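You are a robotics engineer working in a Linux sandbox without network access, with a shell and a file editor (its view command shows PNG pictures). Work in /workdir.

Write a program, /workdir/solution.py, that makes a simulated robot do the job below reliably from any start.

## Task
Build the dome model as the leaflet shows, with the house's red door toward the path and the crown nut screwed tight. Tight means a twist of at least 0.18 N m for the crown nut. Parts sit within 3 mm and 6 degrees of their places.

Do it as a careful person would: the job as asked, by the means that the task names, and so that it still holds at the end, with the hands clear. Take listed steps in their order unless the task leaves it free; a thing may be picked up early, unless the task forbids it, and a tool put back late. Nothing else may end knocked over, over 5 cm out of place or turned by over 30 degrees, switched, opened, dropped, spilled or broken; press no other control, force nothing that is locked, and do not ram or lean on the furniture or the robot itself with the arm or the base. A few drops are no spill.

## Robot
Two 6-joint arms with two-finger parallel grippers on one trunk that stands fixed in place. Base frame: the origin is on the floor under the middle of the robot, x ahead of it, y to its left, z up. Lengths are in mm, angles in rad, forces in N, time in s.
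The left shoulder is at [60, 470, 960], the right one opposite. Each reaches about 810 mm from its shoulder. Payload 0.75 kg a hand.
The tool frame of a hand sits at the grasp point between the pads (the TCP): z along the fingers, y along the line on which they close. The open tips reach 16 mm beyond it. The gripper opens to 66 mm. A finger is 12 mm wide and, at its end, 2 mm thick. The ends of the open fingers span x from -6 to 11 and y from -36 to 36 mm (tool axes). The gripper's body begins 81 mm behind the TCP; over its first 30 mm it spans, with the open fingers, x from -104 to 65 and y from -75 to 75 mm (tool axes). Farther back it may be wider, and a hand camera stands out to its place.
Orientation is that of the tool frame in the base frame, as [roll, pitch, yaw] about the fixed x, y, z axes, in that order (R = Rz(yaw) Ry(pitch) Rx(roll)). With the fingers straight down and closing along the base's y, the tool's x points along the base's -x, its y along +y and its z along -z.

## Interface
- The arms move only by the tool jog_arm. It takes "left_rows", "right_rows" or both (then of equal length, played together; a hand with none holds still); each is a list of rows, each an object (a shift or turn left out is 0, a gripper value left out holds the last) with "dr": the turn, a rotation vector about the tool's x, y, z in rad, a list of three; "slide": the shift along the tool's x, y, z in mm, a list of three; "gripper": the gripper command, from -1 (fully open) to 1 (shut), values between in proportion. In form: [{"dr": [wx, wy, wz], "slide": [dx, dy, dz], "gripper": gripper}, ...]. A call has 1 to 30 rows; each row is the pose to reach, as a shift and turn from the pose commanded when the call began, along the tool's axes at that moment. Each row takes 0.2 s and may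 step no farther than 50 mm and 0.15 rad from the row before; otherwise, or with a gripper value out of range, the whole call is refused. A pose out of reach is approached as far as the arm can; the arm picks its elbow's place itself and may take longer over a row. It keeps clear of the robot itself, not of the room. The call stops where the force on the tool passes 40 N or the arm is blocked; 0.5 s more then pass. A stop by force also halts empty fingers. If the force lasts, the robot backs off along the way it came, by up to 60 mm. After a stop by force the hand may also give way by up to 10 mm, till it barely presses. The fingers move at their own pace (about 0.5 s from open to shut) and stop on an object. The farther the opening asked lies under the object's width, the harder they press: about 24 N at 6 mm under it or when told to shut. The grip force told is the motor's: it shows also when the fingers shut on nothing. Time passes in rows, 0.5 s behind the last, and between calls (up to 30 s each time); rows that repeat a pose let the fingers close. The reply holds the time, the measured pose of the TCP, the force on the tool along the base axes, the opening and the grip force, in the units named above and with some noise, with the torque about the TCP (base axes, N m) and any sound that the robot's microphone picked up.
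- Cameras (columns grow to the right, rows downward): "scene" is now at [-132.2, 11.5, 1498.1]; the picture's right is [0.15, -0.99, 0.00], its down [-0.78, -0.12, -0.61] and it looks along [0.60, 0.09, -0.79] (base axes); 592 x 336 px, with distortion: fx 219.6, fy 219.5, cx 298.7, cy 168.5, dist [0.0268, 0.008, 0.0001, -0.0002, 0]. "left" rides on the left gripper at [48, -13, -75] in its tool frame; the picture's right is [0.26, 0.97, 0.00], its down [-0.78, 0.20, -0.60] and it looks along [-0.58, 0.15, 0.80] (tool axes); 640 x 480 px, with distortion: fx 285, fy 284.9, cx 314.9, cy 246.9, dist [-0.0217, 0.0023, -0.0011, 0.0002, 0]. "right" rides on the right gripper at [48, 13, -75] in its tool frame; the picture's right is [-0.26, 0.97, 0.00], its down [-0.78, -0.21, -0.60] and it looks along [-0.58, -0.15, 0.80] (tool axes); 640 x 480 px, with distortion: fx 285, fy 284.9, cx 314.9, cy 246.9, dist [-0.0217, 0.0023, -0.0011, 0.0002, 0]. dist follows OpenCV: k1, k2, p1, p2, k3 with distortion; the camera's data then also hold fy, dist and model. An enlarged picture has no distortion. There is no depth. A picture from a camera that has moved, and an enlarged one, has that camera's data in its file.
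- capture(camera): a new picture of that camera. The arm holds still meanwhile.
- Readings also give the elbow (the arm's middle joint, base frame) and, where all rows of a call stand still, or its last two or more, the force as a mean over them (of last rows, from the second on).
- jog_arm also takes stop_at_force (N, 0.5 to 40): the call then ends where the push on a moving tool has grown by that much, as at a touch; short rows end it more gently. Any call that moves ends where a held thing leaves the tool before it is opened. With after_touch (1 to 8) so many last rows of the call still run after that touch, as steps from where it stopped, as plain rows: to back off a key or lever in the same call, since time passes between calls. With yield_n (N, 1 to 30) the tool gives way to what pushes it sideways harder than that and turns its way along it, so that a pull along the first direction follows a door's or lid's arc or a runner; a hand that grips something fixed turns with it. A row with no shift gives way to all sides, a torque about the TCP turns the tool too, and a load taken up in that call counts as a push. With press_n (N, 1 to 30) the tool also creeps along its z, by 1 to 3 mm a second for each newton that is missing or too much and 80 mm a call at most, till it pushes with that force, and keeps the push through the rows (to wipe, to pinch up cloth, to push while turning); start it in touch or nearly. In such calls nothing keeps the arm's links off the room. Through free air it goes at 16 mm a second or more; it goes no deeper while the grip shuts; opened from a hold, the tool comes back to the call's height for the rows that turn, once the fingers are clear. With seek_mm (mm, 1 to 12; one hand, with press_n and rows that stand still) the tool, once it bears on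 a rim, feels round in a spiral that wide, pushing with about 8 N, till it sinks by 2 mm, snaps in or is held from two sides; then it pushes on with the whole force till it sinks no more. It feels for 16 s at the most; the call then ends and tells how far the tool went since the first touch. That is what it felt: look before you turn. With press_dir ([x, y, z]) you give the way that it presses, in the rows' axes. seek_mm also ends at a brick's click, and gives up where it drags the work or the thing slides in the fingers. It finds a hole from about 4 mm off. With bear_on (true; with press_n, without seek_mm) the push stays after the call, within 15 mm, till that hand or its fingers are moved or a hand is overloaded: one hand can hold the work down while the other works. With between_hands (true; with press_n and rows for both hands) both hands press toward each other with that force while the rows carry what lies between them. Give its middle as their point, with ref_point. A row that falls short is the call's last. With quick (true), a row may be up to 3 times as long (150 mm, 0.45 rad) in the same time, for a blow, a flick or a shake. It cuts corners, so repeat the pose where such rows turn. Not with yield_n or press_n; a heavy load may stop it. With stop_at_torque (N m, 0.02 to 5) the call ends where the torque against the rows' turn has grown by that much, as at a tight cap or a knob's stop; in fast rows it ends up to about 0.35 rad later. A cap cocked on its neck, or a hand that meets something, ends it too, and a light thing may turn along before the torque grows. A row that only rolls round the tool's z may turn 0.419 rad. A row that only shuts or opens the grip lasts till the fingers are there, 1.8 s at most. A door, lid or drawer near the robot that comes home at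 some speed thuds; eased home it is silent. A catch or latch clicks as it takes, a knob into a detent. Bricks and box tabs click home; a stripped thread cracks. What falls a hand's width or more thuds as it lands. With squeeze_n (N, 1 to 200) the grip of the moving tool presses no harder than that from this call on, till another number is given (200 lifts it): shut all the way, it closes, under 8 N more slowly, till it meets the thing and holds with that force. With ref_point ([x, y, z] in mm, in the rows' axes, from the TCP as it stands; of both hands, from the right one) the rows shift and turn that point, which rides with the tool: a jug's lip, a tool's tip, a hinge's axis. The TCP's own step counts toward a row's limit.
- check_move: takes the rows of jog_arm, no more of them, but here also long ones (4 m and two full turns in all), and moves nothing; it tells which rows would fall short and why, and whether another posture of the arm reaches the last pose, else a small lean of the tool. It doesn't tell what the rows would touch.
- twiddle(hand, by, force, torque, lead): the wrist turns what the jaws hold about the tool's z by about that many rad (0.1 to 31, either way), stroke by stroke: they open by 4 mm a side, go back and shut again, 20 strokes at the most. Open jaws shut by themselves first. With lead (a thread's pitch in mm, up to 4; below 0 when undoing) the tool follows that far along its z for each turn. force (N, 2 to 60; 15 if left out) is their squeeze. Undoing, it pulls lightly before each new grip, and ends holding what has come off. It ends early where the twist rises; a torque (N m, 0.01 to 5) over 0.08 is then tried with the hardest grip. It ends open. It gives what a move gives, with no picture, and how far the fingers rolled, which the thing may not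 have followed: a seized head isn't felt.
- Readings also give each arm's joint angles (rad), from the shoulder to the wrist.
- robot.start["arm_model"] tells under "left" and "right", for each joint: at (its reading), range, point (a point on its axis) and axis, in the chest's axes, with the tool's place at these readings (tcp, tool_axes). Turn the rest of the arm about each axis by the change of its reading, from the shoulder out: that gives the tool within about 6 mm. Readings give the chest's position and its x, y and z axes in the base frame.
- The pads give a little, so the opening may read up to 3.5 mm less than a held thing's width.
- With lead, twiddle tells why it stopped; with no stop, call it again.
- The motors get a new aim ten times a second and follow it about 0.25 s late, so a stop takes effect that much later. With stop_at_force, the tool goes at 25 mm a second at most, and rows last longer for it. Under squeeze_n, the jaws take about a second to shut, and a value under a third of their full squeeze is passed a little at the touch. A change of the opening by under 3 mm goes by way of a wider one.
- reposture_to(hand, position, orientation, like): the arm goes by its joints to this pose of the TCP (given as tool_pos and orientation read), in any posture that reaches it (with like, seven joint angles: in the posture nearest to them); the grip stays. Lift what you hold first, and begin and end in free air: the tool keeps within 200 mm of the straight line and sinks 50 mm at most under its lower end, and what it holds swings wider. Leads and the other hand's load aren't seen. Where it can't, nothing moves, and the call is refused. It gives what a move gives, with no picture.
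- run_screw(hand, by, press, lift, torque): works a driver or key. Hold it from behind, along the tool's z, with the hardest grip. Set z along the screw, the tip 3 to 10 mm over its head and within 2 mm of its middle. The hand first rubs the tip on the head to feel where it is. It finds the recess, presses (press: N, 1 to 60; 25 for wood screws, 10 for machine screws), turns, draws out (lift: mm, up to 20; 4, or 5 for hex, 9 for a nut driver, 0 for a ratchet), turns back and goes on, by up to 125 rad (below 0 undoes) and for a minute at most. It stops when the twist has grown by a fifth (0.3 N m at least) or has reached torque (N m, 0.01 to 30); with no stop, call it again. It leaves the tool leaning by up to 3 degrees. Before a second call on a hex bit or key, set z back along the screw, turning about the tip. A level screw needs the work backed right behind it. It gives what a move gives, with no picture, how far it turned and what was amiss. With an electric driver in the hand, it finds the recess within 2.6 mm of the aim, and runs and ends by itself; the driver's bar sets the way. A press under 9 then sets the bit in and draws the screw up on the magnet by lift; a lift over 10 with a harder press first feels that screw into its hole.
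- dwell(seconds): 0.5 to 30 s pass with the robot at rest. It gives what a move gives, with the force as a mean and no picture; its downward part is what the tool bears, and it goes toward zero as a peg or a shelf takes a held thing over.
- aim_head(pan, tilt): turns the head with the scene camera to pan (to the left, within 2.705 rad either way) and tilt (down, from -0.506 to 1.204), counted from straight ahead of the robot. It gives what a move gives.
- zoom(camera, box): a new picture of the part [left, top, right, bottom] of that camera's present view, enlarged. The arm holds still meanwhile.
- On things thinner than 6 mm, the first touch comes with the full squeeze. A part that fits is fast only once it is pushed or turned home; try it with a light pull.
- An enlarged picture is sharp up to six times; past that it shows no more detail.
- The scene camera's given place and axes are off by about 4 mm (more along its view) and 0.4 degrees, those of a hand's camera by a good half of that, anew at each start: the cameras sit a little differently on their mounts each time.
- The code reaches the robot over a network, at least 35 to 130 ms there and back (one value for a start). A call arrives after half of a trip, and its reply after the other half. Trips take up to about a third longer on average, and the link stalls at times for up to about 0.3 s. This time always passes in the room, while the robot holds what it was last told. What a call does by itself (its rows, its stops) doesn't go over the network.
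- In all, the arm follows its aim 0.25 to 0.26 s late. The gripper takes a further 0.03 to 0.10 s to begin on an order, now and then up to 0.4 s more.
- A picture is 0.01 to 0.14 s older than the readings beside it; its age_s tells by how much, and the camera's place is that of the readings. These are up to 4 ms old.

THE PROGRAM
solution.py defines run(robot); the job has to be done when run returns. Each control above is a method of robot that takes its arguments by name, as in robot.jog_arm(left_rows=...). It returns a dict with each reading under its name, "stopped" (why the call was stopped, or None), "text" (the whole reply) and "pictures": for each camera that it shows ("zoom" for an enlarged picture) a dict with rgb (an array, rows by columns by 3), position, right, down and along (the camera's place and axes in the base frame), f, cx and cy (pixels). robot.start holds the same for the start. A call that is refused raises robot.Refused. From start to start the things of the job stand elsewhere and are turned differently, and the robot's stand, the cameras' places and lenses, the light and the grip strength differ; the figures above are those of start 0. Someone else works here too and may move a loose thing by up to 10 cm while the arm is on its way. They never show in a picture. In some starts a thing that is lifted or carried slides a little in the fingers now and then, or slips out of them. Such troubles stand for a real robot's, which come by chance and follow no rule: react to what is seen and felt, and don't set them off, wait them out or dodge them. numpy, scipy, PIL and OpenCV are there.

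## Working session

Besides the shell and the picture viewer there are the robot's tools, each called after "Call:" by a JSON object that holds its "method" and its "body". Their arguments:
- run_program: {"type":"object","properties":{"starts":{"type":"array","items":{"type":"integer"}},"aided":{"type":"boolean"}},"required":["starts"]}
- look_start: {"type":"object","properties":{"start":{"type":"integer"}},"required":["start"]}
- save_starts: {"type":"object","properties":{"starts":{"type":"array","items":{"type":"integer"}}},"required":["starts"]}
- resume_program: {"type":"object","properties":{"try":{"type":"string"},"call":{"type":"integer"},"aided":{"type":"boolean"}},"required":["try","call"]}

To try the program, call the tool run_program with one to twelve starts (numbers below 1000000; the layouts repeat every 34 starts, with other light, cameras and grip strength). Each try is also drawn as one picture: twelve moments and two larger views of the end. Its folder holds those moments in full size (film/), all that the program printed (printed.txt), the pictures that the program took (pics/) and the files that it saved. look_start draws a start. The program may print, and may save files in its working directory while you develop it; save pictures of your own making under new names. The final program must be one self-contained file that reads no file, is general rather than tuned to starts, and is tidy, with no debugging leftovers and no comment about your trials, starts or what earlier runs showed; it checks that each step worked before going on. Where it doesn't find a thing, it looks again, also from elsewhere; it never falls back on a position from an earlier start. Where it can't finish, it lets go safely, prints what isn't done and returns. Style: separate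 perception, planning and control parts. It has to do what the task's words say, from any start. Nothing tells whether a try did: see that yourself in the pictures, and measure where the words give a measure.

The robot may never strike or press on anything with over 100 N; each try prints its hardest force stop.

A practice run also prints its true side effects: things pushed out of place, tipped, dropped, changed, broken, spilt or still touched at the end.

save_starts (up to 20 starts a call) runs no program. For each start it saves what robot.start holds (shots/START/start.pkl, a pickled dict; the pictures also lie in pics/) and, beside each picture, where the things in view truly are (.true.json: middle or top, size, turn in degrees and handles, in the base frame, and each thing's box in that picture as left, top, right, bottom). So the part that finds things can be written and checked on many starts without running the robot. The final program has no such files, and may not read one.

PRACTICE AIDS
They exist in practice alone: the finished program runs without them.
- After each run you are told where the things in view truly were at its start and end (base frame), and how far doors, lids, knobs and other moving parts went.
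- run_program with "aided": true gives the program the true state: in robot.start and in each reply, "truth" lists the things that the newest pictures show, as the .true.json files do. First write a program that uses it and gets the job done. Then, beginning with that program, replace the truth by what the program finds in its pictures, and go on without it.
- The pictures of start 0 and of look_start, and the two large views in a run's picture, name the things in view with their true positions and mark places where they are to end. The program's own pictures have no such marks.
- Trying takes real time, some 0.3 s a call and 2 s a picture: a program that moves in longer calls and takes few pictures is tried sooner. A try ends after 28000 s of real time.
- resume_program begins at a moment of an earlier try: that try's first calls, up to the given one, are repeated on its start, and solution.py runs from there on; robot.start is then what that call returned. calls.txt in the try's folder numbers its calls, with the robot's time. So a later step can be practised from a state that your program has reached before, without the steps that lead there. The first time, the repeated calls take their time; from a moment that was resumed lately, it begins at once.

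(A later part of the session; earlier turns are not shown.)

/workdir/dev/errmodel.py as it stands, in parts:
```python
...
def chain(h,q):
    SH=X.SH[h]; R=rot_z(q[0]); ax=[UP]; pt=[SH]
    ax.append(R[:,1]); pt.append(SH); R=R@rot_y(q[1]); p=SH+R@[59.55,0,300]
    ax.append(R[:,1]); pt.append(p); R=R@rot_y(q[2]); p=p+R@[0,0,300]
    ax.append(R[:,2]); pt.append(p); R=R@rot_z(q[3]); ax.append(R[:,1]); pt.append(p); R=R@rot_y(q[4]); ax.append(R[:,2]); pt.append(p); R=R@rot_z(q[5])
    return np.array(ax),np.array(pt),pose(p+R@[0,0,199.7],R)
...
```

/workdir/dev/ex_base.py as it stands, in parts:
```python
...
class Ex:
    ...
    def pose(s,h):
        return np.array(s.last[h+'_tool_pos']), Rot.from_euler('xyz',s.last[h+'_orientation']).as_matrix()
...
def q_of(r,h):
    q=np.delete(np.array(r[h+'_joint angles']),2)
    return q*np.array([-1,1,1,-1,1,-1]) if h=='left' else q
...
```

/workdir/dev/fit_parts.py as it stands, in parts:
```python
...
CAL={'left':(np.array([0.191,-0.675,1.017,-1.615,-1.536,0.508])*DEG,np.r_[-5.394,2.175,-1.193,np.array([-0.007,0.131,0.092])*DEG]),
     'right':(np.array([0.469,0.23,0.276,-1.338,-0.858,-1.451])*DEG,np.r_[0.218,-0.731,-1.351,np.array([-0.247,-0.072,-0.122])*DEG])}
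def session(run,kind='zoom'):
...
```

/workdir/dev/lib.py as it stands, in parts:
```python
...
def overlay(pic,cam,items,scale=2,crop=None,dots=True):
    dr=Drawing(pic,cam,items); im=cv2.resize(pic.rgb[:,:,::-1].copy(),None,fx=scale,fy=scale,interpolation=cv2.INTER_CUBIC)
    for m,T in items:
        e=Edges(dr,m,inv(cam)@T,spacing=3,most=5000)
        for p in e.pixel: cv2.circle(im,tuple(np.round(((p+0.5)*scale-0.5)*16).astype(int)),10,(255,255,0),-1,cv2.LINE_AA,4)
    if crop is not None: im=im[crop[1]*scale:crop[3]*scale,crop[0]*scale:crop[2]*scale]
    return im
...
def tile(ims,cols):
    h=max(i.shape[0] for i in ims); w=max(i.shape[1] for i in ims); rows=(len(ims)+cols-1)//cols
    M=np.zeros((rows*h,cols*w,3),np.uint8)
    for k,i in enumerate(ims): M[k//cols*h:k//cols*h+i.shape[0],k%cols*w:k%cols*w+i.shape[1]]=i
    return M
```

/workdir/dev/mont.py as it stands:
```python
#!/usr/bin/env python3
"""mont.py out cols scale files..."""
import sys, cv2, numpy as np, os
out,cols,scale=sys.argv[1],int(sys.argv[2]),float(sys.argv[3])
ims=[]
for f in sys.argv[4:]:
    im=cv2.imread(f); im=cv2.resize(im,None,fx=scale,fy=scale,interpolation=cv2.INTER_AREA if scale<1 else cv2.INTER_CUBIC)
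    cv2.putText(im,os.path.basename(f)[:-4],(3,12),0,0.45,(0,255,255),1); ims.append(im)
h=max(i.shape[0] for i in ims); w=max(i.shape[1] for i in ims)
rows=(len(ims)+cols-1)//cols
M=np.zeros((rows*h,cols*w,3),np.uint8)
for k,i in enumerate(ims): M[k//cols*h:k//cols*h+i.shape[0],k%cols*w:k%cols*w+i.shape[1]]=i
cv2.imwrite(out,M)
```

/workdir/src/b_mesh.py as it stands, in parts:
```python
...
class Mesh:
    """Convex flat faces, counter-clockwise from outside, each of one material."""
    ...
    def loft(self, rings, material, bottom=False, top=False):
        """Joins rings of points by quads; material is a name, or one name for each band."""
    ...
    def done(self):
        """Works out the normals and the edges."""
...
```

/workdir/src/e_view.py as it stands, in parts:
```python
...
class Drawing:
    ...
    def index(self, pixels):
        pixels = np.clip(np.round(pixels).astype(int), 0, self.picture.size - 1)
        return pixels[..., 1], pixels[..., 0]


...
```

View /workdir/start0/pics/000_scene.png

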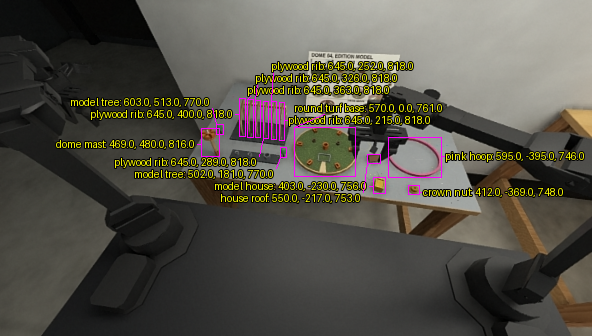

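```bash
cd /workdir; cat dev/fit_base.py dev/fit_parts.py dev/fit_parts2.py dev/errmodel.py; ls runs/006_start8/pics runs/007_start8/pics runs/008_start8/pics | grep png | tr '\n' ' '; cat shots/0/pics/000_scene.true.json | head -c 3000
```

```text
from lib import *
def base(p):
    m=Mesh(); z=p['turf']
    m.loft([circle(145,0,72),circle(145,p['rimz'],72),circle(p['rim'],p['rimz'],72)],'wood')
    m.loft([circle(p['rim'],p['rimz']+.01,72),circle(p['rim'],z,72)],'turf',top=True) if 0 else m.patch(circle(p['rim'],z,72),'turf')
    m.loft([hexagon(p['ho'],z),hexagon(p['ho'],p['hz']),hexagon(p['hi'],p['hz']),hexagon(p['hi'],z)],'orange')
    for k in range(6):
        T=pose(R=rot_z((30+60*k)*DEG)); at=(p['sr'],0)
        m.loft([apply(T,r) for r in (rectangle(p['sl'],p['sw'],z,at),rectangle(p['sl'],p['sw'],p['sz'],at),rectangle(p['il'],p['iw'],p['sz'],at),rectangle(p['il'],p['iw'],z,at))],'orange')
    for s in(1,-1):
        at=(p['tx'],s*p['ty'])
        m.loft([circle(p['to'],z,24,at),circle(p['to'],p['tz'],24,at),circle(p['ti'],p['tz'],24,at),circle(p['ti'],z,24,at)],'bark')
    at=(p['fx'],0)
    m.loft([rectangle(p['fl'],p['fw'],z,at),rectangle(p['fl'],p['fw'],p['fz'],at),rectangle(p['gl'],p['gw'],p['fz'],at),rectangle(p['gl'],p['gw'],z,at)],'steel')
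    x1=p['fx']-p['fl']/2
    m.patch([[x1,p['p1'],z+.3],[p['px'],p['p2'],z+.3],[p['px'],-p['p2'],z+.3],[x1,-p['p1'],z+.3]],'sand')
    return m.done()
par=dict(turf=12,rimz=12,rim=141,ho=26,hi=19,hz=42,sr=118,sl=24,sw=14,sz=28,il=17,iw=7,tx=35,ty=60,to=7.5,ti=4.5,tz=26,fx=-62,fl=41,fw=53,gl=35,gw=47,fz=18,p1=7,p2=13,px=-140)
if __name__=='__main__':
    B=pose((420,100,740)); make=lambda p:[(base(p),B)]
    pics=[load_pic(f'/workdir/runs/006_start8/pics/{n}.png') for n in ('002_zoom','015_right','025_right','016_zoom')]
    for p in pics: p.cam=coarse(p,p.cam,make(par))
    cv2.imwrite('/tmp/m.png',tile([overlay(p,p.cam,make(par),1) for p in pics],2))
from lib import *
import ex_base as X
from errmodel import chain
CAL={'left':(np.array([0.191,-0.675,1.017,-1.615,-1.536,0.508])*DEG,np.r_[-5.394,2.175,-1.193,np.array([-0.007,0.131,0.092])*DEG]),
     'right':(np.array([0.469,0.23,0.276,-1.338,-0.858,-1.451])*DEG,np.r_[0.218,-0.731,-1.351,np.array([-0.247,-0.072,-0.122])*DEG])}
def session(run,kind='zoom'):
    log=pickle.load(open(f'/workdir/runs/{run}/log.pkl','rb')); out={}; last=None
    fs=sorted(glob.glob(f'/workdir/runs/{run}/pics/*.png'))[3:]; k=0
    for l in log:
        if 'left_width' in l[2]: last=l[2]
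        if l[0] in('zoom','capture'):
            f=fs[k]; k+=1
            if kind and l[0]!=kind: continue
            p=load_pic(f); h=l[1]['camera']; p.hand=h; p.last=last
            if h=='scene': p.cam=p.told@from_twist(np.r_[-1.071,2.356,-5.485,np.array([0.216,0.109,-0.019])*DEG])
            else:
                q=X.q_of(last,h); p.cam=chain(h,q+CAL[h][0])[2]@inv(chain(h,q)[2])@p.told@from_twist(CAL[h][1])
            out[int(os.path.basename(f)[:3])]=p
    return out
def place(p,k=''): return pose((p['x'+k],p['y'+k],740),rot_z(p.get('a'+k,0)*DEG))
def house(p):
    return Mesh().loft([rectangle(46,34,0),rectangle(46,34,32),rectangle(p['l'],p['w'],32),rectangle(p['l'],p['w'],p['d'])],'yellow',bottom=True,top=True).done()
def roof(p):
    sec=lambda x:[[x,-20,p['z0']],[x,20,p['z0']],[x,20,p['z1']],[x,p['r'],26],[x,-p['r'],26],[x,-20,p['z1']]]
    return Mesh().loft([sec(-25),sec(25)],'tile',True,True).loft([rectangle(39,27,0),rectangle(39,27,p['z0'])],'tile',True).done()
def nut(p):
    return Mesh().loft([circle(r,z,36) for r,z in((19,0),(19,p['z0']),(p['r'],p['z0']),(p['r'],16),(p['h'],16),(p['h'],0))],['brass']*4+['hole']).done()
def hoop(p):
    return Mesh().loft([circle(r,z,72) for r,z in((p['ri'],0),(112,0),(112,12),(p['ri'],12),(p['ri'],0))],'pink').done()
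def tree(p):
    return Mesh().loft([circle(r,z,20) for r,z in((p['r0'],0),(p['r0'],p['z0']),(p['r1'],p['z0']),(13,p['z2']),(p['r3'],p['z3']),(p['r4'],p['z4']),(p['r5'],61))],['bark']+['leaf']*5,True,True).done()
def run(S,ids,make,par,free,name,scale=1,reach=14,cs=40,sig=None,pre=True):
    pics=[S[i] for i in ids]
    if pre:
      for p in pics: p.cam=coarse(p,p.cam,make(par),cs)
    par=bundle(pics,make,par,free,rounds=4,reach=reach,camsig=(1.5,0.006),sig=sig)
    cv2.imwrite(f'/tmp/{name}.png',tile([overlay(p,p.cam,make(par),scale) for p in pics[:6]],3)); return par
if __name__=='__main__':
    S=session('007_start8')
    run(S,[6,11,15,20,25,29],lambda p:[(house(p),place(p))],dict(x=359,y=-291,a=33,l=40,w=28,d=25),['x','y','a','l','w','d'],'house')
    run(S,[34,40,45,51,56,60],lambda p:[(roof(p),place(p))],dict(x=333,y=-127,a=17,z0=6,z1=9,r=1.5),['x','y','a','z0','z1','r'],'roof')
    run(S,[65,71,76,81,87],lambda p:[(nut(p),place(p))],dict(x=525,y=-104,z0=3,r=13,h=3.2),['x','y','z0','r','h'],'nut')
    run(S,[92,97,102],lambda p:[(hoop(p),place(p))],dict(x=555,y=-284,ri=104),['x','y','ri'],'hoop')
    run(S,[150,155,159,164],lambda p:[(tree(p),place(p))],dict(x=403,y=308,r0=4,z0=28,r1=9,z2=34,r3=12.5,z3=46,r4=9,z4=56,r5=3),['x','y','r0','z0','r1','z2','r3','z3','r4','z4','r5'],'tree')
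    ims=[cv2.imread(f'/tmp/{n}.png') for n in('roof','nut','tree')]
    cv2.imwrite('/tmp/m.png',np.vstack([np.hstack([i[40:440,k*640+130:k*640+510] for k in range(3)]+[i[520:920,130:510]]) for i in ims]))
from fit_parts import *
def mast(p):
    m=Mesh().loft([hexagon(p['f0'],0),hexagon(p['f1'],p['z0']),hexagon(p['f1'],p['z1'])],'orange',True,True)
    m.loft([circle(p['rs'],p['z1'],20),circle(p['rs'],p['z2'],20)],'wood')
    m.loft([circle(27,p['z2'],36),circle(27,p['z3'],36)],'orange',True,True)
    m.loft([circle(p['rb'],p['z3'],20),circle(p['rb'],p['z6'],20)],'orange',top=True)
    m.loft([circle(p['rt'],p['z6'],12),circle(p['rt'],p['z7'],12),circle(p['ru'],151,12)],'steel',top=True)
    def wedge(g,z):
        R=p['rw']; a=30*DEG-np.arcsin(g/R)
        return np.array([[2*g,0,z]]+[[R*np.cos(t),R*np.sin(t),z] for t in np.linspace(-a,a,4)])
    for k in range(6):
        T=pose(R=rot_z(k*60*DEG))
        m.loft([apply(T,wedge(g,z)) for g,z in((p['g0'],p['z3']),(p['g0'],p['z4']),(p['g1'],p['z5']))],'orange',top=True)
    return m.done()
def rib(p):
    # origin: middle of the foot; +x outward
    ro,ri,zc=p['ro'],p['ri'],p['zc']; secs=[((ri,0),(ro,0))]
    a1,a2=p['k1']*DEG,p['k2']*DEG
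    arc=lambda r,a:(r*np.cos(a),zc+r*np.sin(a))
    for a in np.linspace(0,a1,6): secs.append((arc(ri,a),arc(ro,a)))
    secs.append((arc(ri,(a1+a2)/2),(p['kx'],arc(ro,a2)[1]+p['kz'])))
    eo,ei=np.arccos(p['e']/ro),np.arccos(p['e']/ri)
    for t in np.linspace(0,1,11): secs.append((arc(ri,a2+t*(ei-a2)),arc(ro,a2+t*(eo-a2))))
    h=p['t']/2
    return Mesh().loft([[[o[0]-118,-h,o[1]],[o[0]-118,h,o[1]],[i[0]-118,h,i[1]],[i[0]-118,-h,i[1]]] for i,o in secs],'wood',True,True).done()
def box(m,x0,x1,y0,y1,z0,z1,mat):
    at=((x0+x1)/2,(y0+y1)/2); return m.loft([rectangle(x1-x0,y1-y0,z,at) for z in(z0,z1)],mat,True,True)
def rack(p):
    m=Mesh(); box(m,p['x0'],p['x1'],-p['yw'],p['yw'],0,9,'plate')
    box(m,p['b0'],p['b1'],-p['bw'],p['bw'],p['bz0'],p['bz1'],'wood')
    for s in(1,-1): box(m,p['b0'],p['b1'],s*p['py']-p['pw'],s*p['py']+p['pw'],9,p['bz0'],'wood')
    for k in range(6):
        at=(0,(k-2.5)*37)
        m.loft([rectangle(p['sl'],p['sw'],9,at),rectangle(p['sl'],p['sw'],p['sz'],at),rectangle(p['il'],p['iw'],p['sz'],at),rectangle(p['il'],p['iw'],9,at)],'steel')
    return m.done()
if __name__=='__main__':
    S=session('007_start8')
    par=dict(x=353,y=566,a=150+30,f0=13,f1=16,z0=3,z1=26,rs=7,z2=118,z3=122,rb=8.5,z6=136,rt=3,z7=149.5,ru=2,rw=26.5,g0=3.3,g1=5,z4=130,z5=134)
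    run(S,[117,131,141,108,113,122,126,135,145],lambda p:[(mast(p),place(p))],par,list(par),'mast',cs=10,sig=dict(z3=3,z2=3))
    par=dict(x=445,y=407.5,ro=125,ri=111,zc=13.5,k1=26,k2=36,kx=112,kz=0,e=11,t=6,x0=-25,x1=130,yw=125,b0=88,b1=100,bw=118,bz0=110,bz1=122,py=112,pw=6,sl=24,sw=16,sz=21,il=16,iw=8)
    def mk(p):
        r=rib(p); return [(rack(p),place(p))]+[(r,pose((p['x'],p['y']+(k-2.5)*37,749),rot_z(np.pi))) for k in range(6)]
    run(S,[188,174,168,178,184,193,197,203,205],mk,par,list(par),'rib',pre=False)
    ims=[cv2.imread(f'/tmp/{n}.png') for n in('mast','rib')]
    cv2.imwrite('/tmp/m.png',cv2.resize(np.vstack([ims[0][:480],ims[1]]),None,fx=.85,fy=.85,interpolation=cv2.INTER_AREA))
from lib import *
from scipy.optimize import least_squares
import ex_base as X
par,L=pickle.load(open('base_fit.pkl','rb'))
log=pickle.load(open('/workdir/runs/006_start8/log.pkl','rb'))
data={'left':[],'right':[]}; last=None; prev=None; k=0
caps=[l for l in L if 'zoom' not in l[0]]; zs=[l for l in L if 'zoom' in l[0]][1:]
for l in log:
    if l[0]=='jog_arm': prev=last; last=l[2]
    if l[0]=='capture':
        h=l[1]['camera']; q=X.q_of(last,h); T=pose(last[h+'_tool_pos'],Rotation.from_euler('xyz',last[h+'_orientation']).as_matrix())
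        data[h].append((q,T,caps[k][1],caps[k][2],np.sign(q-X.q_of(prev,h)))); k+=1
def chain(h,q):
    SH=X.SH[h]; R=rot_z(q[0]); ax=[UP]; pt=[SH]
    ax.append(R[:,1]); pt.append(SH); R=R@rot_y(q[1]); p=SH+R@[59.55,0,300]
    ax.append(R[:,1]); pt.append(p); R=R@rot_y(q[2]); p=p+R@[0,0,300]
    ax.append(R[:,2]); pt.append(p); R=R@rot_z(q[3]); ax.append(R[:,1]); pt.append(p); R=R@rot_y(q[4]); ax.append(R[:,2]); pt.append(p); R=R@rot_z(q[5])
    return np.array(ax),np.array(pt),pose(p+R@[0,0,199.7],R)
def grav(h,q):
    ax,pt,T=chain(h,q)
    ms=[(0.8,pt[1]*.35+pt[2]*.65,1),(0.7,(pt[2]+pt[3])/2,2),(0.75,apply(T,[-15,0,-105]),5)]
    return np.array([sum(ax[j]@np.cross(c-pt[j],[0,0,-9.81e-3*m]) for m,c,top in ms if j<=top) for j in range(6)])
if __name__=='__main__':
  for h in data:
    D=data[h]
    print(h,'fk err',np.abs([to_twist(inv(chain(h,d[0])[2])@d[1]) for d in D]).max(0))
    print('mount',np.mean([to_twist(inv(d[1])@d[3]) for d in D],0),np.std([to_twist(inv(d[1])@d[3]) for d in D],0))
    for name,use in dict(off=(0,0,0),sag=(1,0,0),play=(0,1,0),both=(1,1,0),all=(1,1,1)).items():
        def res(x,prior=True):
            out=[]
            for q,T,cam,told,sg in D:
                g=grav(h,q)
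                dq=x[:6]+use[0]*x[12:18]*g+use[1]*x[18:24]*np.tanh(g/0.03)+use[2]*x[24:30]*sg
                H=chain(h,q+dq)[2]@inv(chain(h,q)[2])@told@from_twist(x[6:12])
                out.append(to_twist(inv(H)@cam)*np.r_[1,1,1,[1/DEG]*3])
            out=np.array(out)
            return np.r_[(out/np.r_[[.4]*3,[.1]*3]).ravel(),x[:6]/0.04,x[6:9]/2.5,x[9:12]/0.005,x[12:18]/0.03,x[18:]/0.01] if prior else out
        x=least_squares(res,np.zeros(30)).x
        print(name,'rms',np.sqrt((res(x,0)**2).mean(0)),'\n   off',x[:6]/DEG,'mount',x[6:9],x[9:12]/DEG,'\n   sag',x[12:18]/DEG,'play',x[18:24]/DEG,'dir',x[24:]/DEG)
000_left.png 000_right.png 000_scene.png 002_zoom.png 005_right.png 006_zoom.png 008_right.png 009_zoom.png 011_right.png 012_zoom.png 015_right.png 016_zoom.png 021_right.png 022_zoom.png 025_right.png 026_zoom.png 028_right.png 029_zoom.png 033_right.png 034_zoom.png 037_right.png 038_zoom.png 040_right.png 041_zoom.png 043_right.png 044_zoom.png 047_right.png 048_zoom.png 050_right.png 051_zoom.png 055_right.png 056_zoom.png 060_left.png 061_zoom.png 063_left.png 064_zoom.png 067_left.png 068_zoom.png 070_left.png 071_zoom.png 073_left.png 074_zoom.png 077_left.png 078_zoom.png 080_left.png 081_zoom.png 083_left.png 084_zoom.png 087_left.png 088_zoom.png 090_left.png 091_zoom.png 094_left.png 095_zoom.png 097_left.png 098_zoom.png 100_left.png 101_zoom.png 104_left.png 105_zoom.png 000_left.png 000_right.png 000_scene.png 005_right.png 006_zoom.png 009_right.png 011_zoom.png 014_right.png 015_zoom.png 019_right.png 020_zoom.png 024_right.png 025_zoom.png 028_right.png 029_zoom.png 033_right.png 034_zoom.png 039_right.png 040_zoom.png 044_right.png 045_zoom.png 050_right.png 051_zoom.png 055_right.png 056_zoom.png 059_right.png 060_zoom.png 064_right.png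 065_zoom.png 070_right.png 071_zoom.png 075_right.png 076_zoom.png 080_right.png 081_zoom.png 086_right.png 087_zoom.png 091_right.png 092_zoom.png 096_right.png 097_zoom.png 101_right.png 102_zoom.png 107_left.png 108_zoom.png 112_left.png 113_zoom.png 116_left.png 117_zoom.png 121_left.png 122_zoom.png 125_left.png 126_zoom.png 130_left.png 131_zoom.png 134_left.png 135_zoom.png 140_left.png 141_zoom.png 144_left.png 145_zoom.png 149_left.png 150_zoom.png 154_left.png 155_zoom.png 158_left.png 159_zoom.png 163_left.png 164_zoom.png 167_left.png 168_zoom.png 173_left.png 174_zoom.png 177_left.png 178_zoom.png 183_left.png 184_zoom.png 187_left.png 188_zoom.png 192_left.png 193_zoom.png 196_left.png 197_zoom.png 202_left.png 203_zoom.png 205_zoom.png 206_zoom.png 207_zoom.png 000_left.png 000_right.png 000_scene.png 005_right.png 006_zoom.png 007_left.png 010_right.png 011_zoom.png 012_left.png 016_right.png 017_zoom.png 018_left.png 021_right.png 022_zoom.png 023_left.png 028_right.png 029_zoom.png 030_left.png 034_right.png 035_zoom.png 036_left.png 039_right.png 040_zoom.png 041_left.png 045_right.png 046_zoom.png 047_left.png 051_right.png 052_zoom.png 053_left.png {"time_s": 0.0, "things": [{"name": "plywood rib", "centre": [645.0, 400.0, 818.0], "size": [114.0, 6.0, 138.0], "yaw": 180.0, "tilt": 0, "foot_top_z": [749.0, 887.0], "box": [239, 98, 245, 136]}, {"name": "plywood rib", "centre": [645.0, 363.0, 818.0], "size": [114.0, 6.0, 138.0], "yaw": 180.0, "tilt": 0, "foot_top_z": [749.0, 887.0], "box": [247, 99, 253, 137]}, {"name": "plywood rib", "centre": [645.0, 326.0, 818.0], "size": [114.0, 6.0, 138.0], "yaw": 180.0, "tilt": 0, "foot_top_z": [749.0, 887.0], "box": [255, 100, 260, 137]}, {"name": "plywood rib", "centre": [645.0, 289.0, 818.0], "size": [114.0, 6.0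, 138.0], "yaw": 180.0, "tilt": 0, "foot_top_z": [749.0, 887.0], "box": [263, 101, 268, 138]}, {"name": "plywood rib", "centre": [645.0, 252.0, 818.0], "size": [114.0, 6.0, 138.0], "yaw": 180.0, "tilt": 0, "foot_top_z": [749.0, 887.0], "box": [271, 101, 276, 139]}, {"name": "plywood rib", "centre": [645.0, 215.0, 818.0], "size": [114.0, 6.0, 138.0], "yaw": 180.0, "tilt": 0, "foot_top_z": [749.0, 887.0], "box": [279, 102, 284, 140]}, {"name": "model tree", "centre": [502.0, 181.0, 770.0], "size": [26.0, 26.0, 61.0], "yaw": -121.0, "tilt": 0, "foot_top_z": [740.0, 801.0], "box": [280, 147, 286, 157]}, {"name": "model tree", "centre": [603.0, 513.0, 770.0], "size": [26.0, 26.0, 61.0], "yaw": 85.0, "tilt": 0, "foot_top_z": [740.0, 801.0], "box": [216, 124, 223, 134]}, {"name": "dome mast", "centre": [469.0, 480.0, 816.0], "size": [54.0, 54.0, 151.0], "yaw": 108.0, "tilt": 0, "foot_top_z": [740.0, 891.0], "box": [201, 128, 219, 156]}, {"name": "model house", "centre": [403.0, -230.0, 756.0], "size": [46.0, 34.0, 32.0], "yaw": -11.0, "tilt": 0, "foot_top_z": [740.0, 772.0], "box": [373, 177, 385, 193]}, {"name": "house roof", "centre": [550.0, -217.0, 753.0], "size": [50.0, 40.0, 26.0], "yaw": -73.0, "tilt": 0, "foot_top_z": [740.0, 766.0], "box": [367, 154, 380, 163]}, {"name": "pink hoop", "centre": [595.0, -395.0, 746.0], "size": [224.0, 224.0, 12.0], "yaw": -1.0, "tilt": 0, "foot_top_z": [740.0, 752.0], "box": [388, 137, 441, 177]}, {"name": "crown nut", "centre": [412.0, -369.0, 748.0], "size": [38.0, 38.0, 16.0], "yaw": 69.0, "tilt": 0, "foot_top_z": [740.0, 756.0], "box": [408, 185, 419, 194]}, {"name": "round turf base", "centre": [570.0, 0.0, 761.0], "size": [290.0, 290.0, 42.0], "yaw": -90.0, "tilt": 0, "foot_top_z": [740.0, 782.0], "box": [294, 127, 355, 176]}]}
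```

```bash
cd /workdir; P=runs/007_start8/pics; dev/mont.py /tmp/m1.png 4 0.7 $P/006_zoom.png $P/020_zoom.png $P/040_zoom.png $P/071_zoom.png $P/117_zoom.png $P/131_zoom.png $P/155_zoom.png $P/174_zoom.png $P/188_zoom.png $P/205_zoom.png $P/206_zoom.png $P/207_zoom.png; P=runs/008_start8/pics; dev/mont.py /tmp/m2.png 4 0.7 $P/006_zoom.png $P/011_zoom.png $P/017_zoom.png $P/022_zoom.png $P/029_zoom.png $P/035_zoom.png $P/040_zoom.png $P/046_zoom.png $P/052_zoom.png $P/007_left.png $P/030_left.png $P/053_left.png
```

```text
(no output)
```

View /tmp/m1.png

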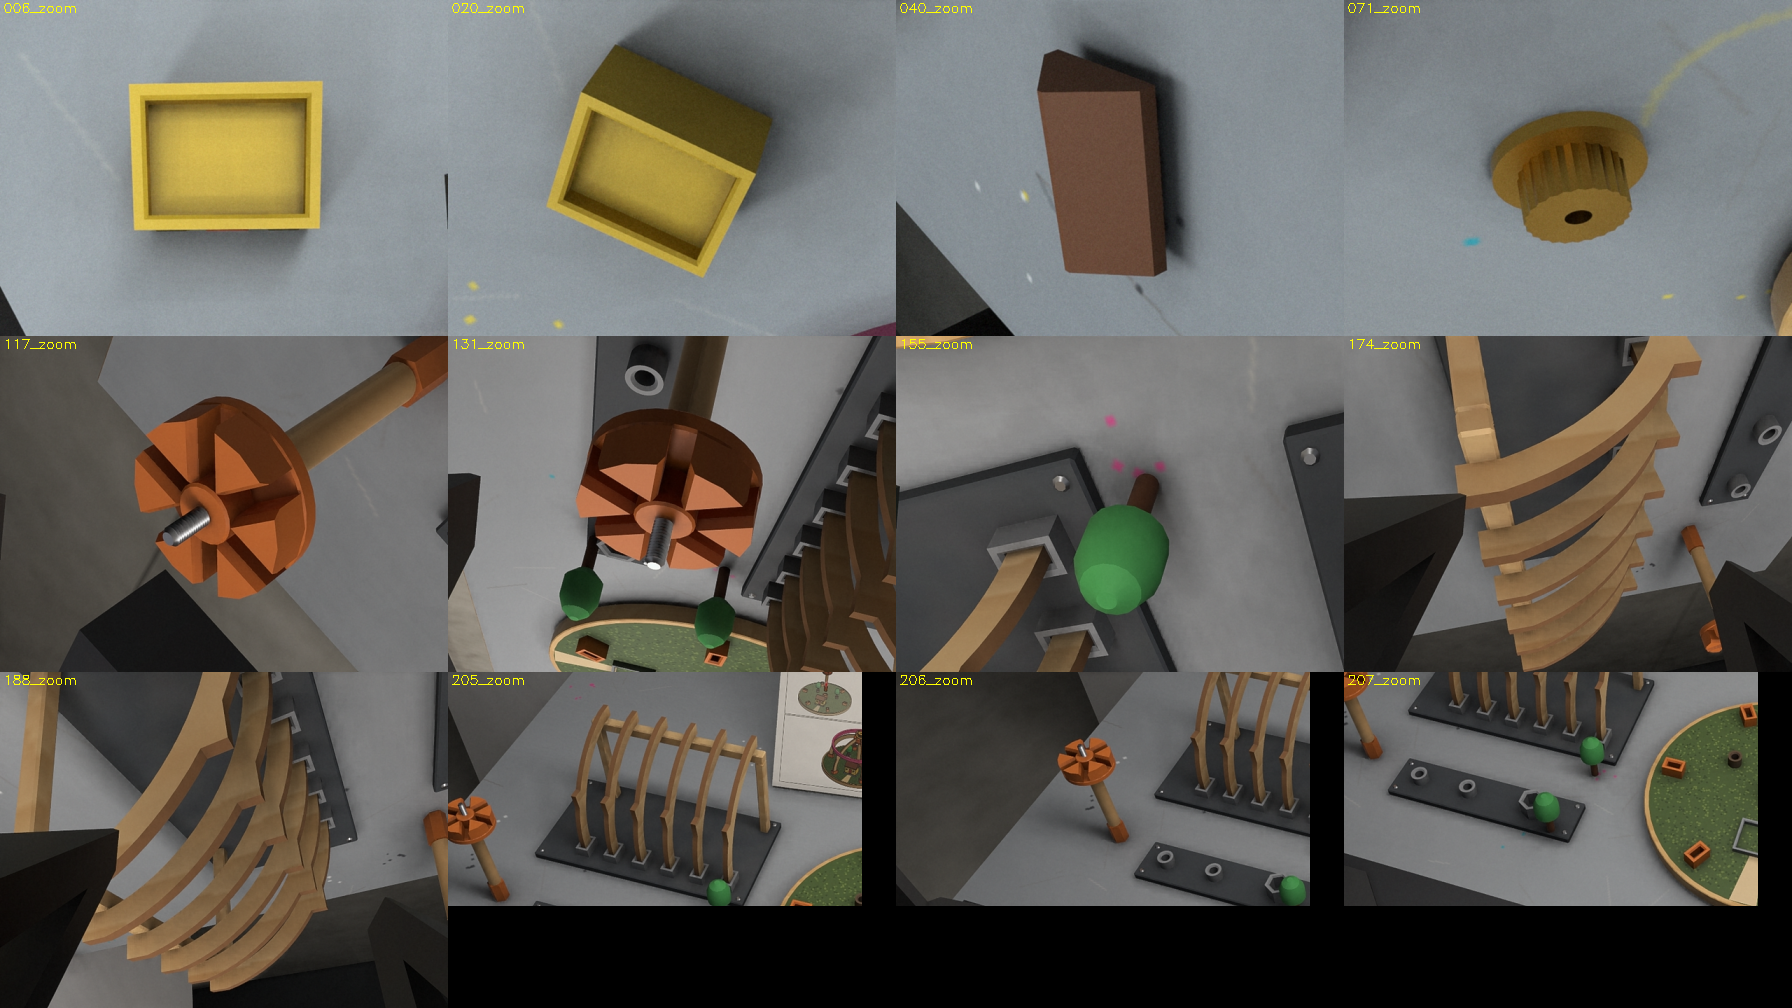

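View /tmp/m2.png

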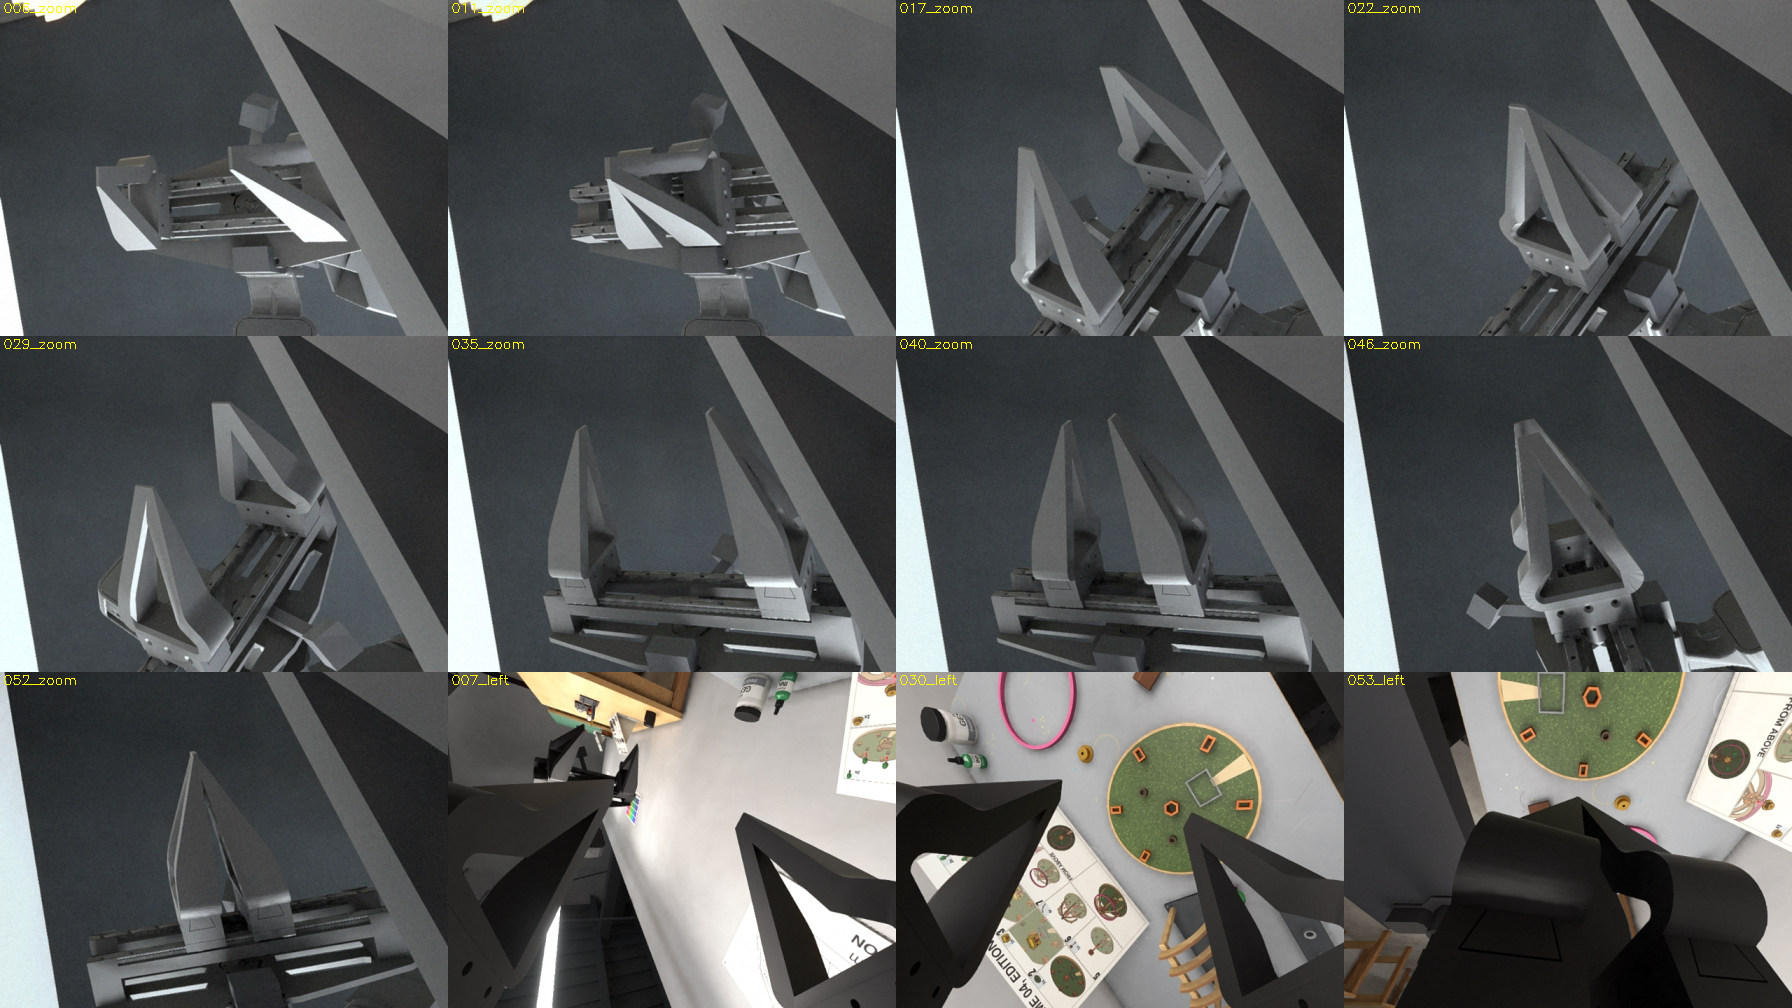

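```bash
cd /workdir; P=runs/008_start8/pics; python3 - <<'E'
import cv2,numpy as np
P='/workdir/runs/008_start8/pics/'
ims=[]
for n in ('035_zoom','046_zoom','052_zoom','029_zoom','030_left','041_left'):
    im=cv2.imread(P+n+'.png')
    if 'left' in n: im=(255*(im/255.)**0.5).astype(np.uint8)
    ims.append(im)
cv2.imwrite('/tmp/m1.png',np.vstack([np.hstack(ims[:3]),np.hstack(ims[3:])]))
import pickle
log=pickle.load(open('/workdir/runs/008_start8/log.pkl','rb'))
for l in log:
    if l[0]=='zoom': print(last['left_width'],last['left_tool_pos'],last['left_orientation'])
    if 'left_width' in l[2]: last=l[2]
E
```

```text
66.0 [383.5, 88.4, 1073.4] [-3.114, 1.283, 1.899]
0.0 [383.2, 88.6, 1073.3] [-3.115, 1.281, 1.895]
66.0 [381.5, 94.6, 1076.4] [2.686, 0.174, 0.634]
0.0 [381.5, 94.4, 1076.7] [2.686, 0.174, 0.635]
66.0 [380.2, 90.8, 1077.3] [-2.686, -0.152, -2.555]
66.0 [380.5, 91.1, 1078.2] [-3.131, 0.185, 1.878]
22.8 [380.6, 90.9, 1078.4] [-3.133, 0.185, 1.871]
22.8 [381.9, 87.3, 1069.8] [2.892, -0.098, -0.114]
0.0 [381.4, 90.4, 1078.0] [3.101, 0.08, 1.367]
```

View /tmp/m1.png

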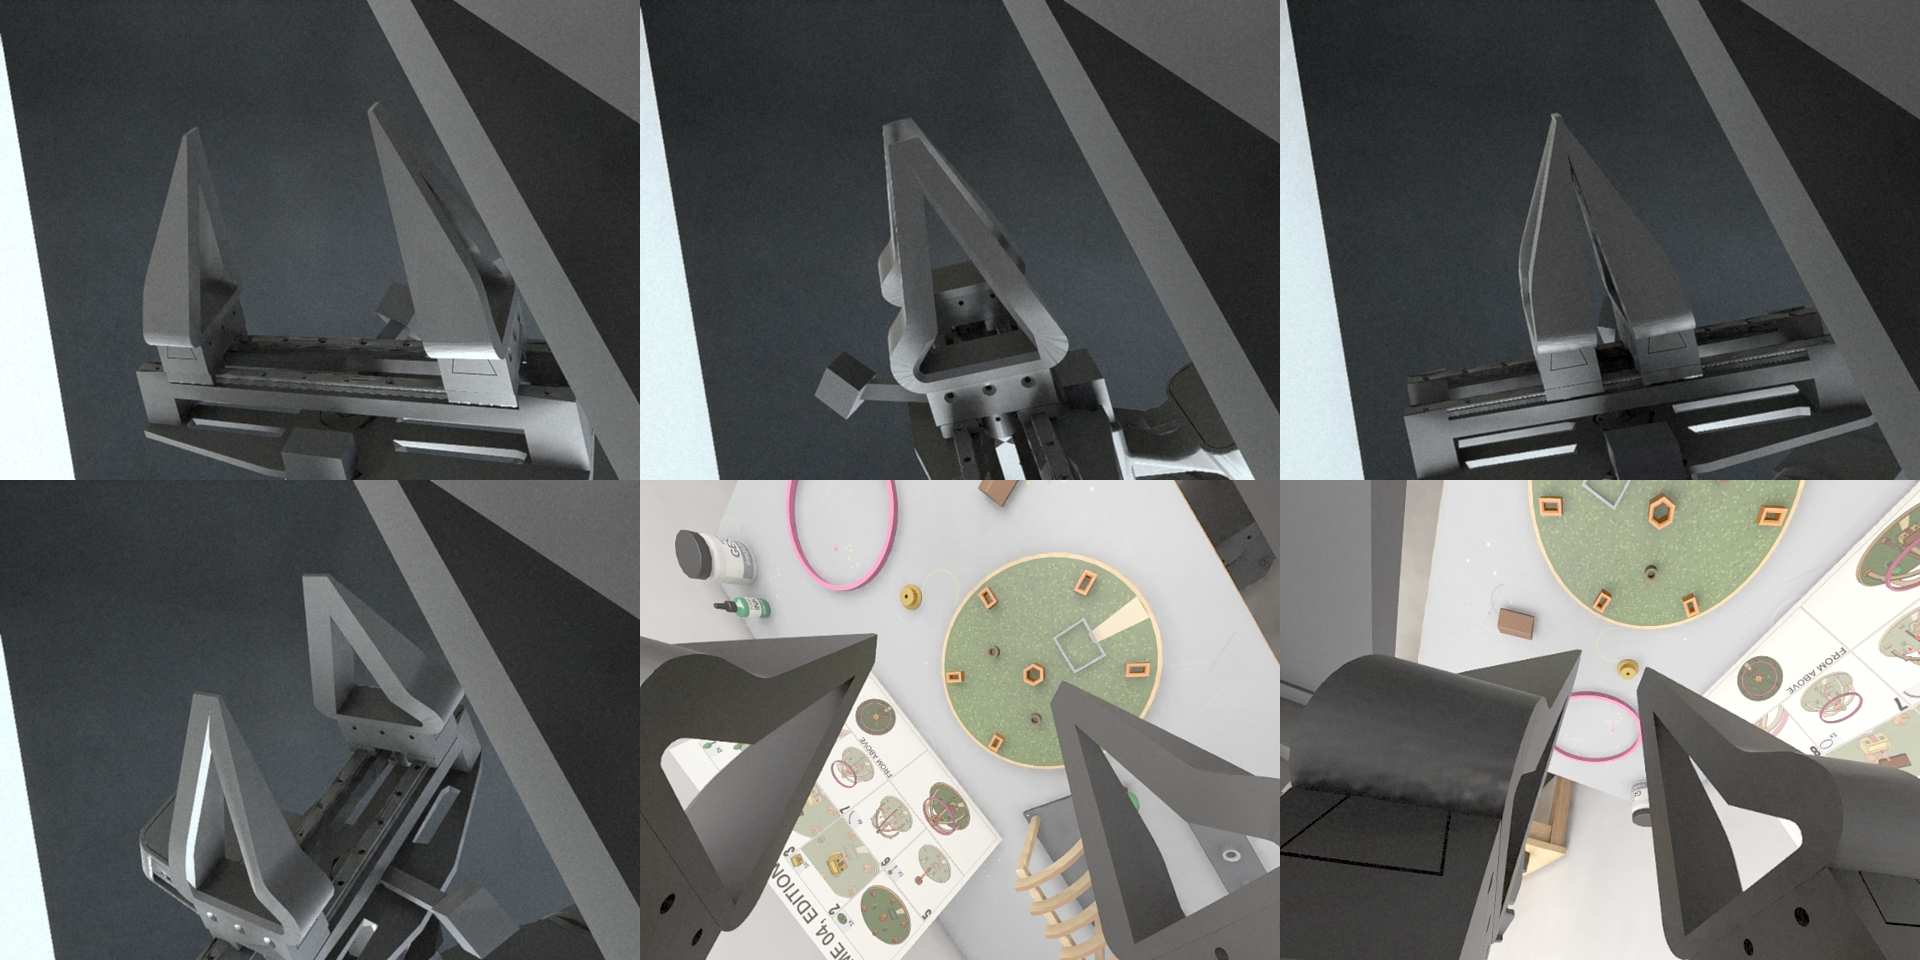

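```bash
cd /workdir/dev; cat > fit_finger.py <<'E'
from fit_parts import *
import ex_base as X
MATERIALS[MATERIALS.index('hole')]='dark'
def finger(p,side,half):
    yi=lambda z:half+p['y0']+p['si']*(16-z)
    yo=lambda z:half+p['y0']+p['t0']+p['so']*(16-max(z,p['zk']))
    xa=lambda z:p['xa']-p['sa']*(16-z)
    xb=lambda z:p['xb']+p['sb']*(16-z)
    def sec(x0,x1,z):
        r=np.array([[x1,yi(z),z],[x1,yo(z),z],[x0,yo(z),z],[x0,yi(z),z]])
        return r if side>0 else r[::-1]*[1,-1,1]
    m=Mesh(); zw=p['zw']; w=p['w']
    m.loft([sec(xa(z),xb(z),z) for z in (zw,p['zt'])],'dark',False,True)
    xm=(xa(zw)+xb(zw))/2
    m.loft([sec(xa(z),xa(z)+w if z<zw else xm,z) for z in (p['zb'],p['zk'],zw)],'dark',True)
    m.loft([sec(p['xl']-w-4,p['xl']-4,p['zb']),sec(p['xl']-w,p['xl'],p['zl']),sec(xb(p['zn'])-w,xb(p['zn']),p['zn']),sec(xm,xb(zw),zw)],'dark',True)
    m.loft([sec(p['x0'],p['x1'],z) for z in (-78,p['zb'])],'dark',True,True)
    return m.done()
par=dict(y0=0,si=0.06,t0=2,so=0.45,zk=-42,xa=-2,sa=.26,xb=9,sb=.17,zw=2,w=6,zt=16,zb=-60,xl=29,zl=-53,zn=-35,x0=-15,x1=22)
if __name__=='__main__':
    S=session('008_start8',None); ims=[]
    for i in (35,46,52,29,30,41,53,7,12):
        p=S[i]; r=p.last; q=X.q_of(r,'left'); Tr=pose(r['left_tool_pos'],Rotation.from_euler('xyz',r['left_orientation']).as_matrix())
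        T=chain('left',q+CAL['left'][0])[2]@inv(chain('left',q)[2])@Tr
        items=[(finger(par,s,r['left_width']/2),T) for s in(1,-1)]
        if p.hand=='left': p.rgb=(255*(p.rgb/255.)**0.5).astype(np.uint8)
        ims.append(overlay(p,p.cam,items,1))
    cv2.imwrite('/tmp/m.png',tile(ims,3))
E
python3 fit_finger.py
```

```text
(no output)
```

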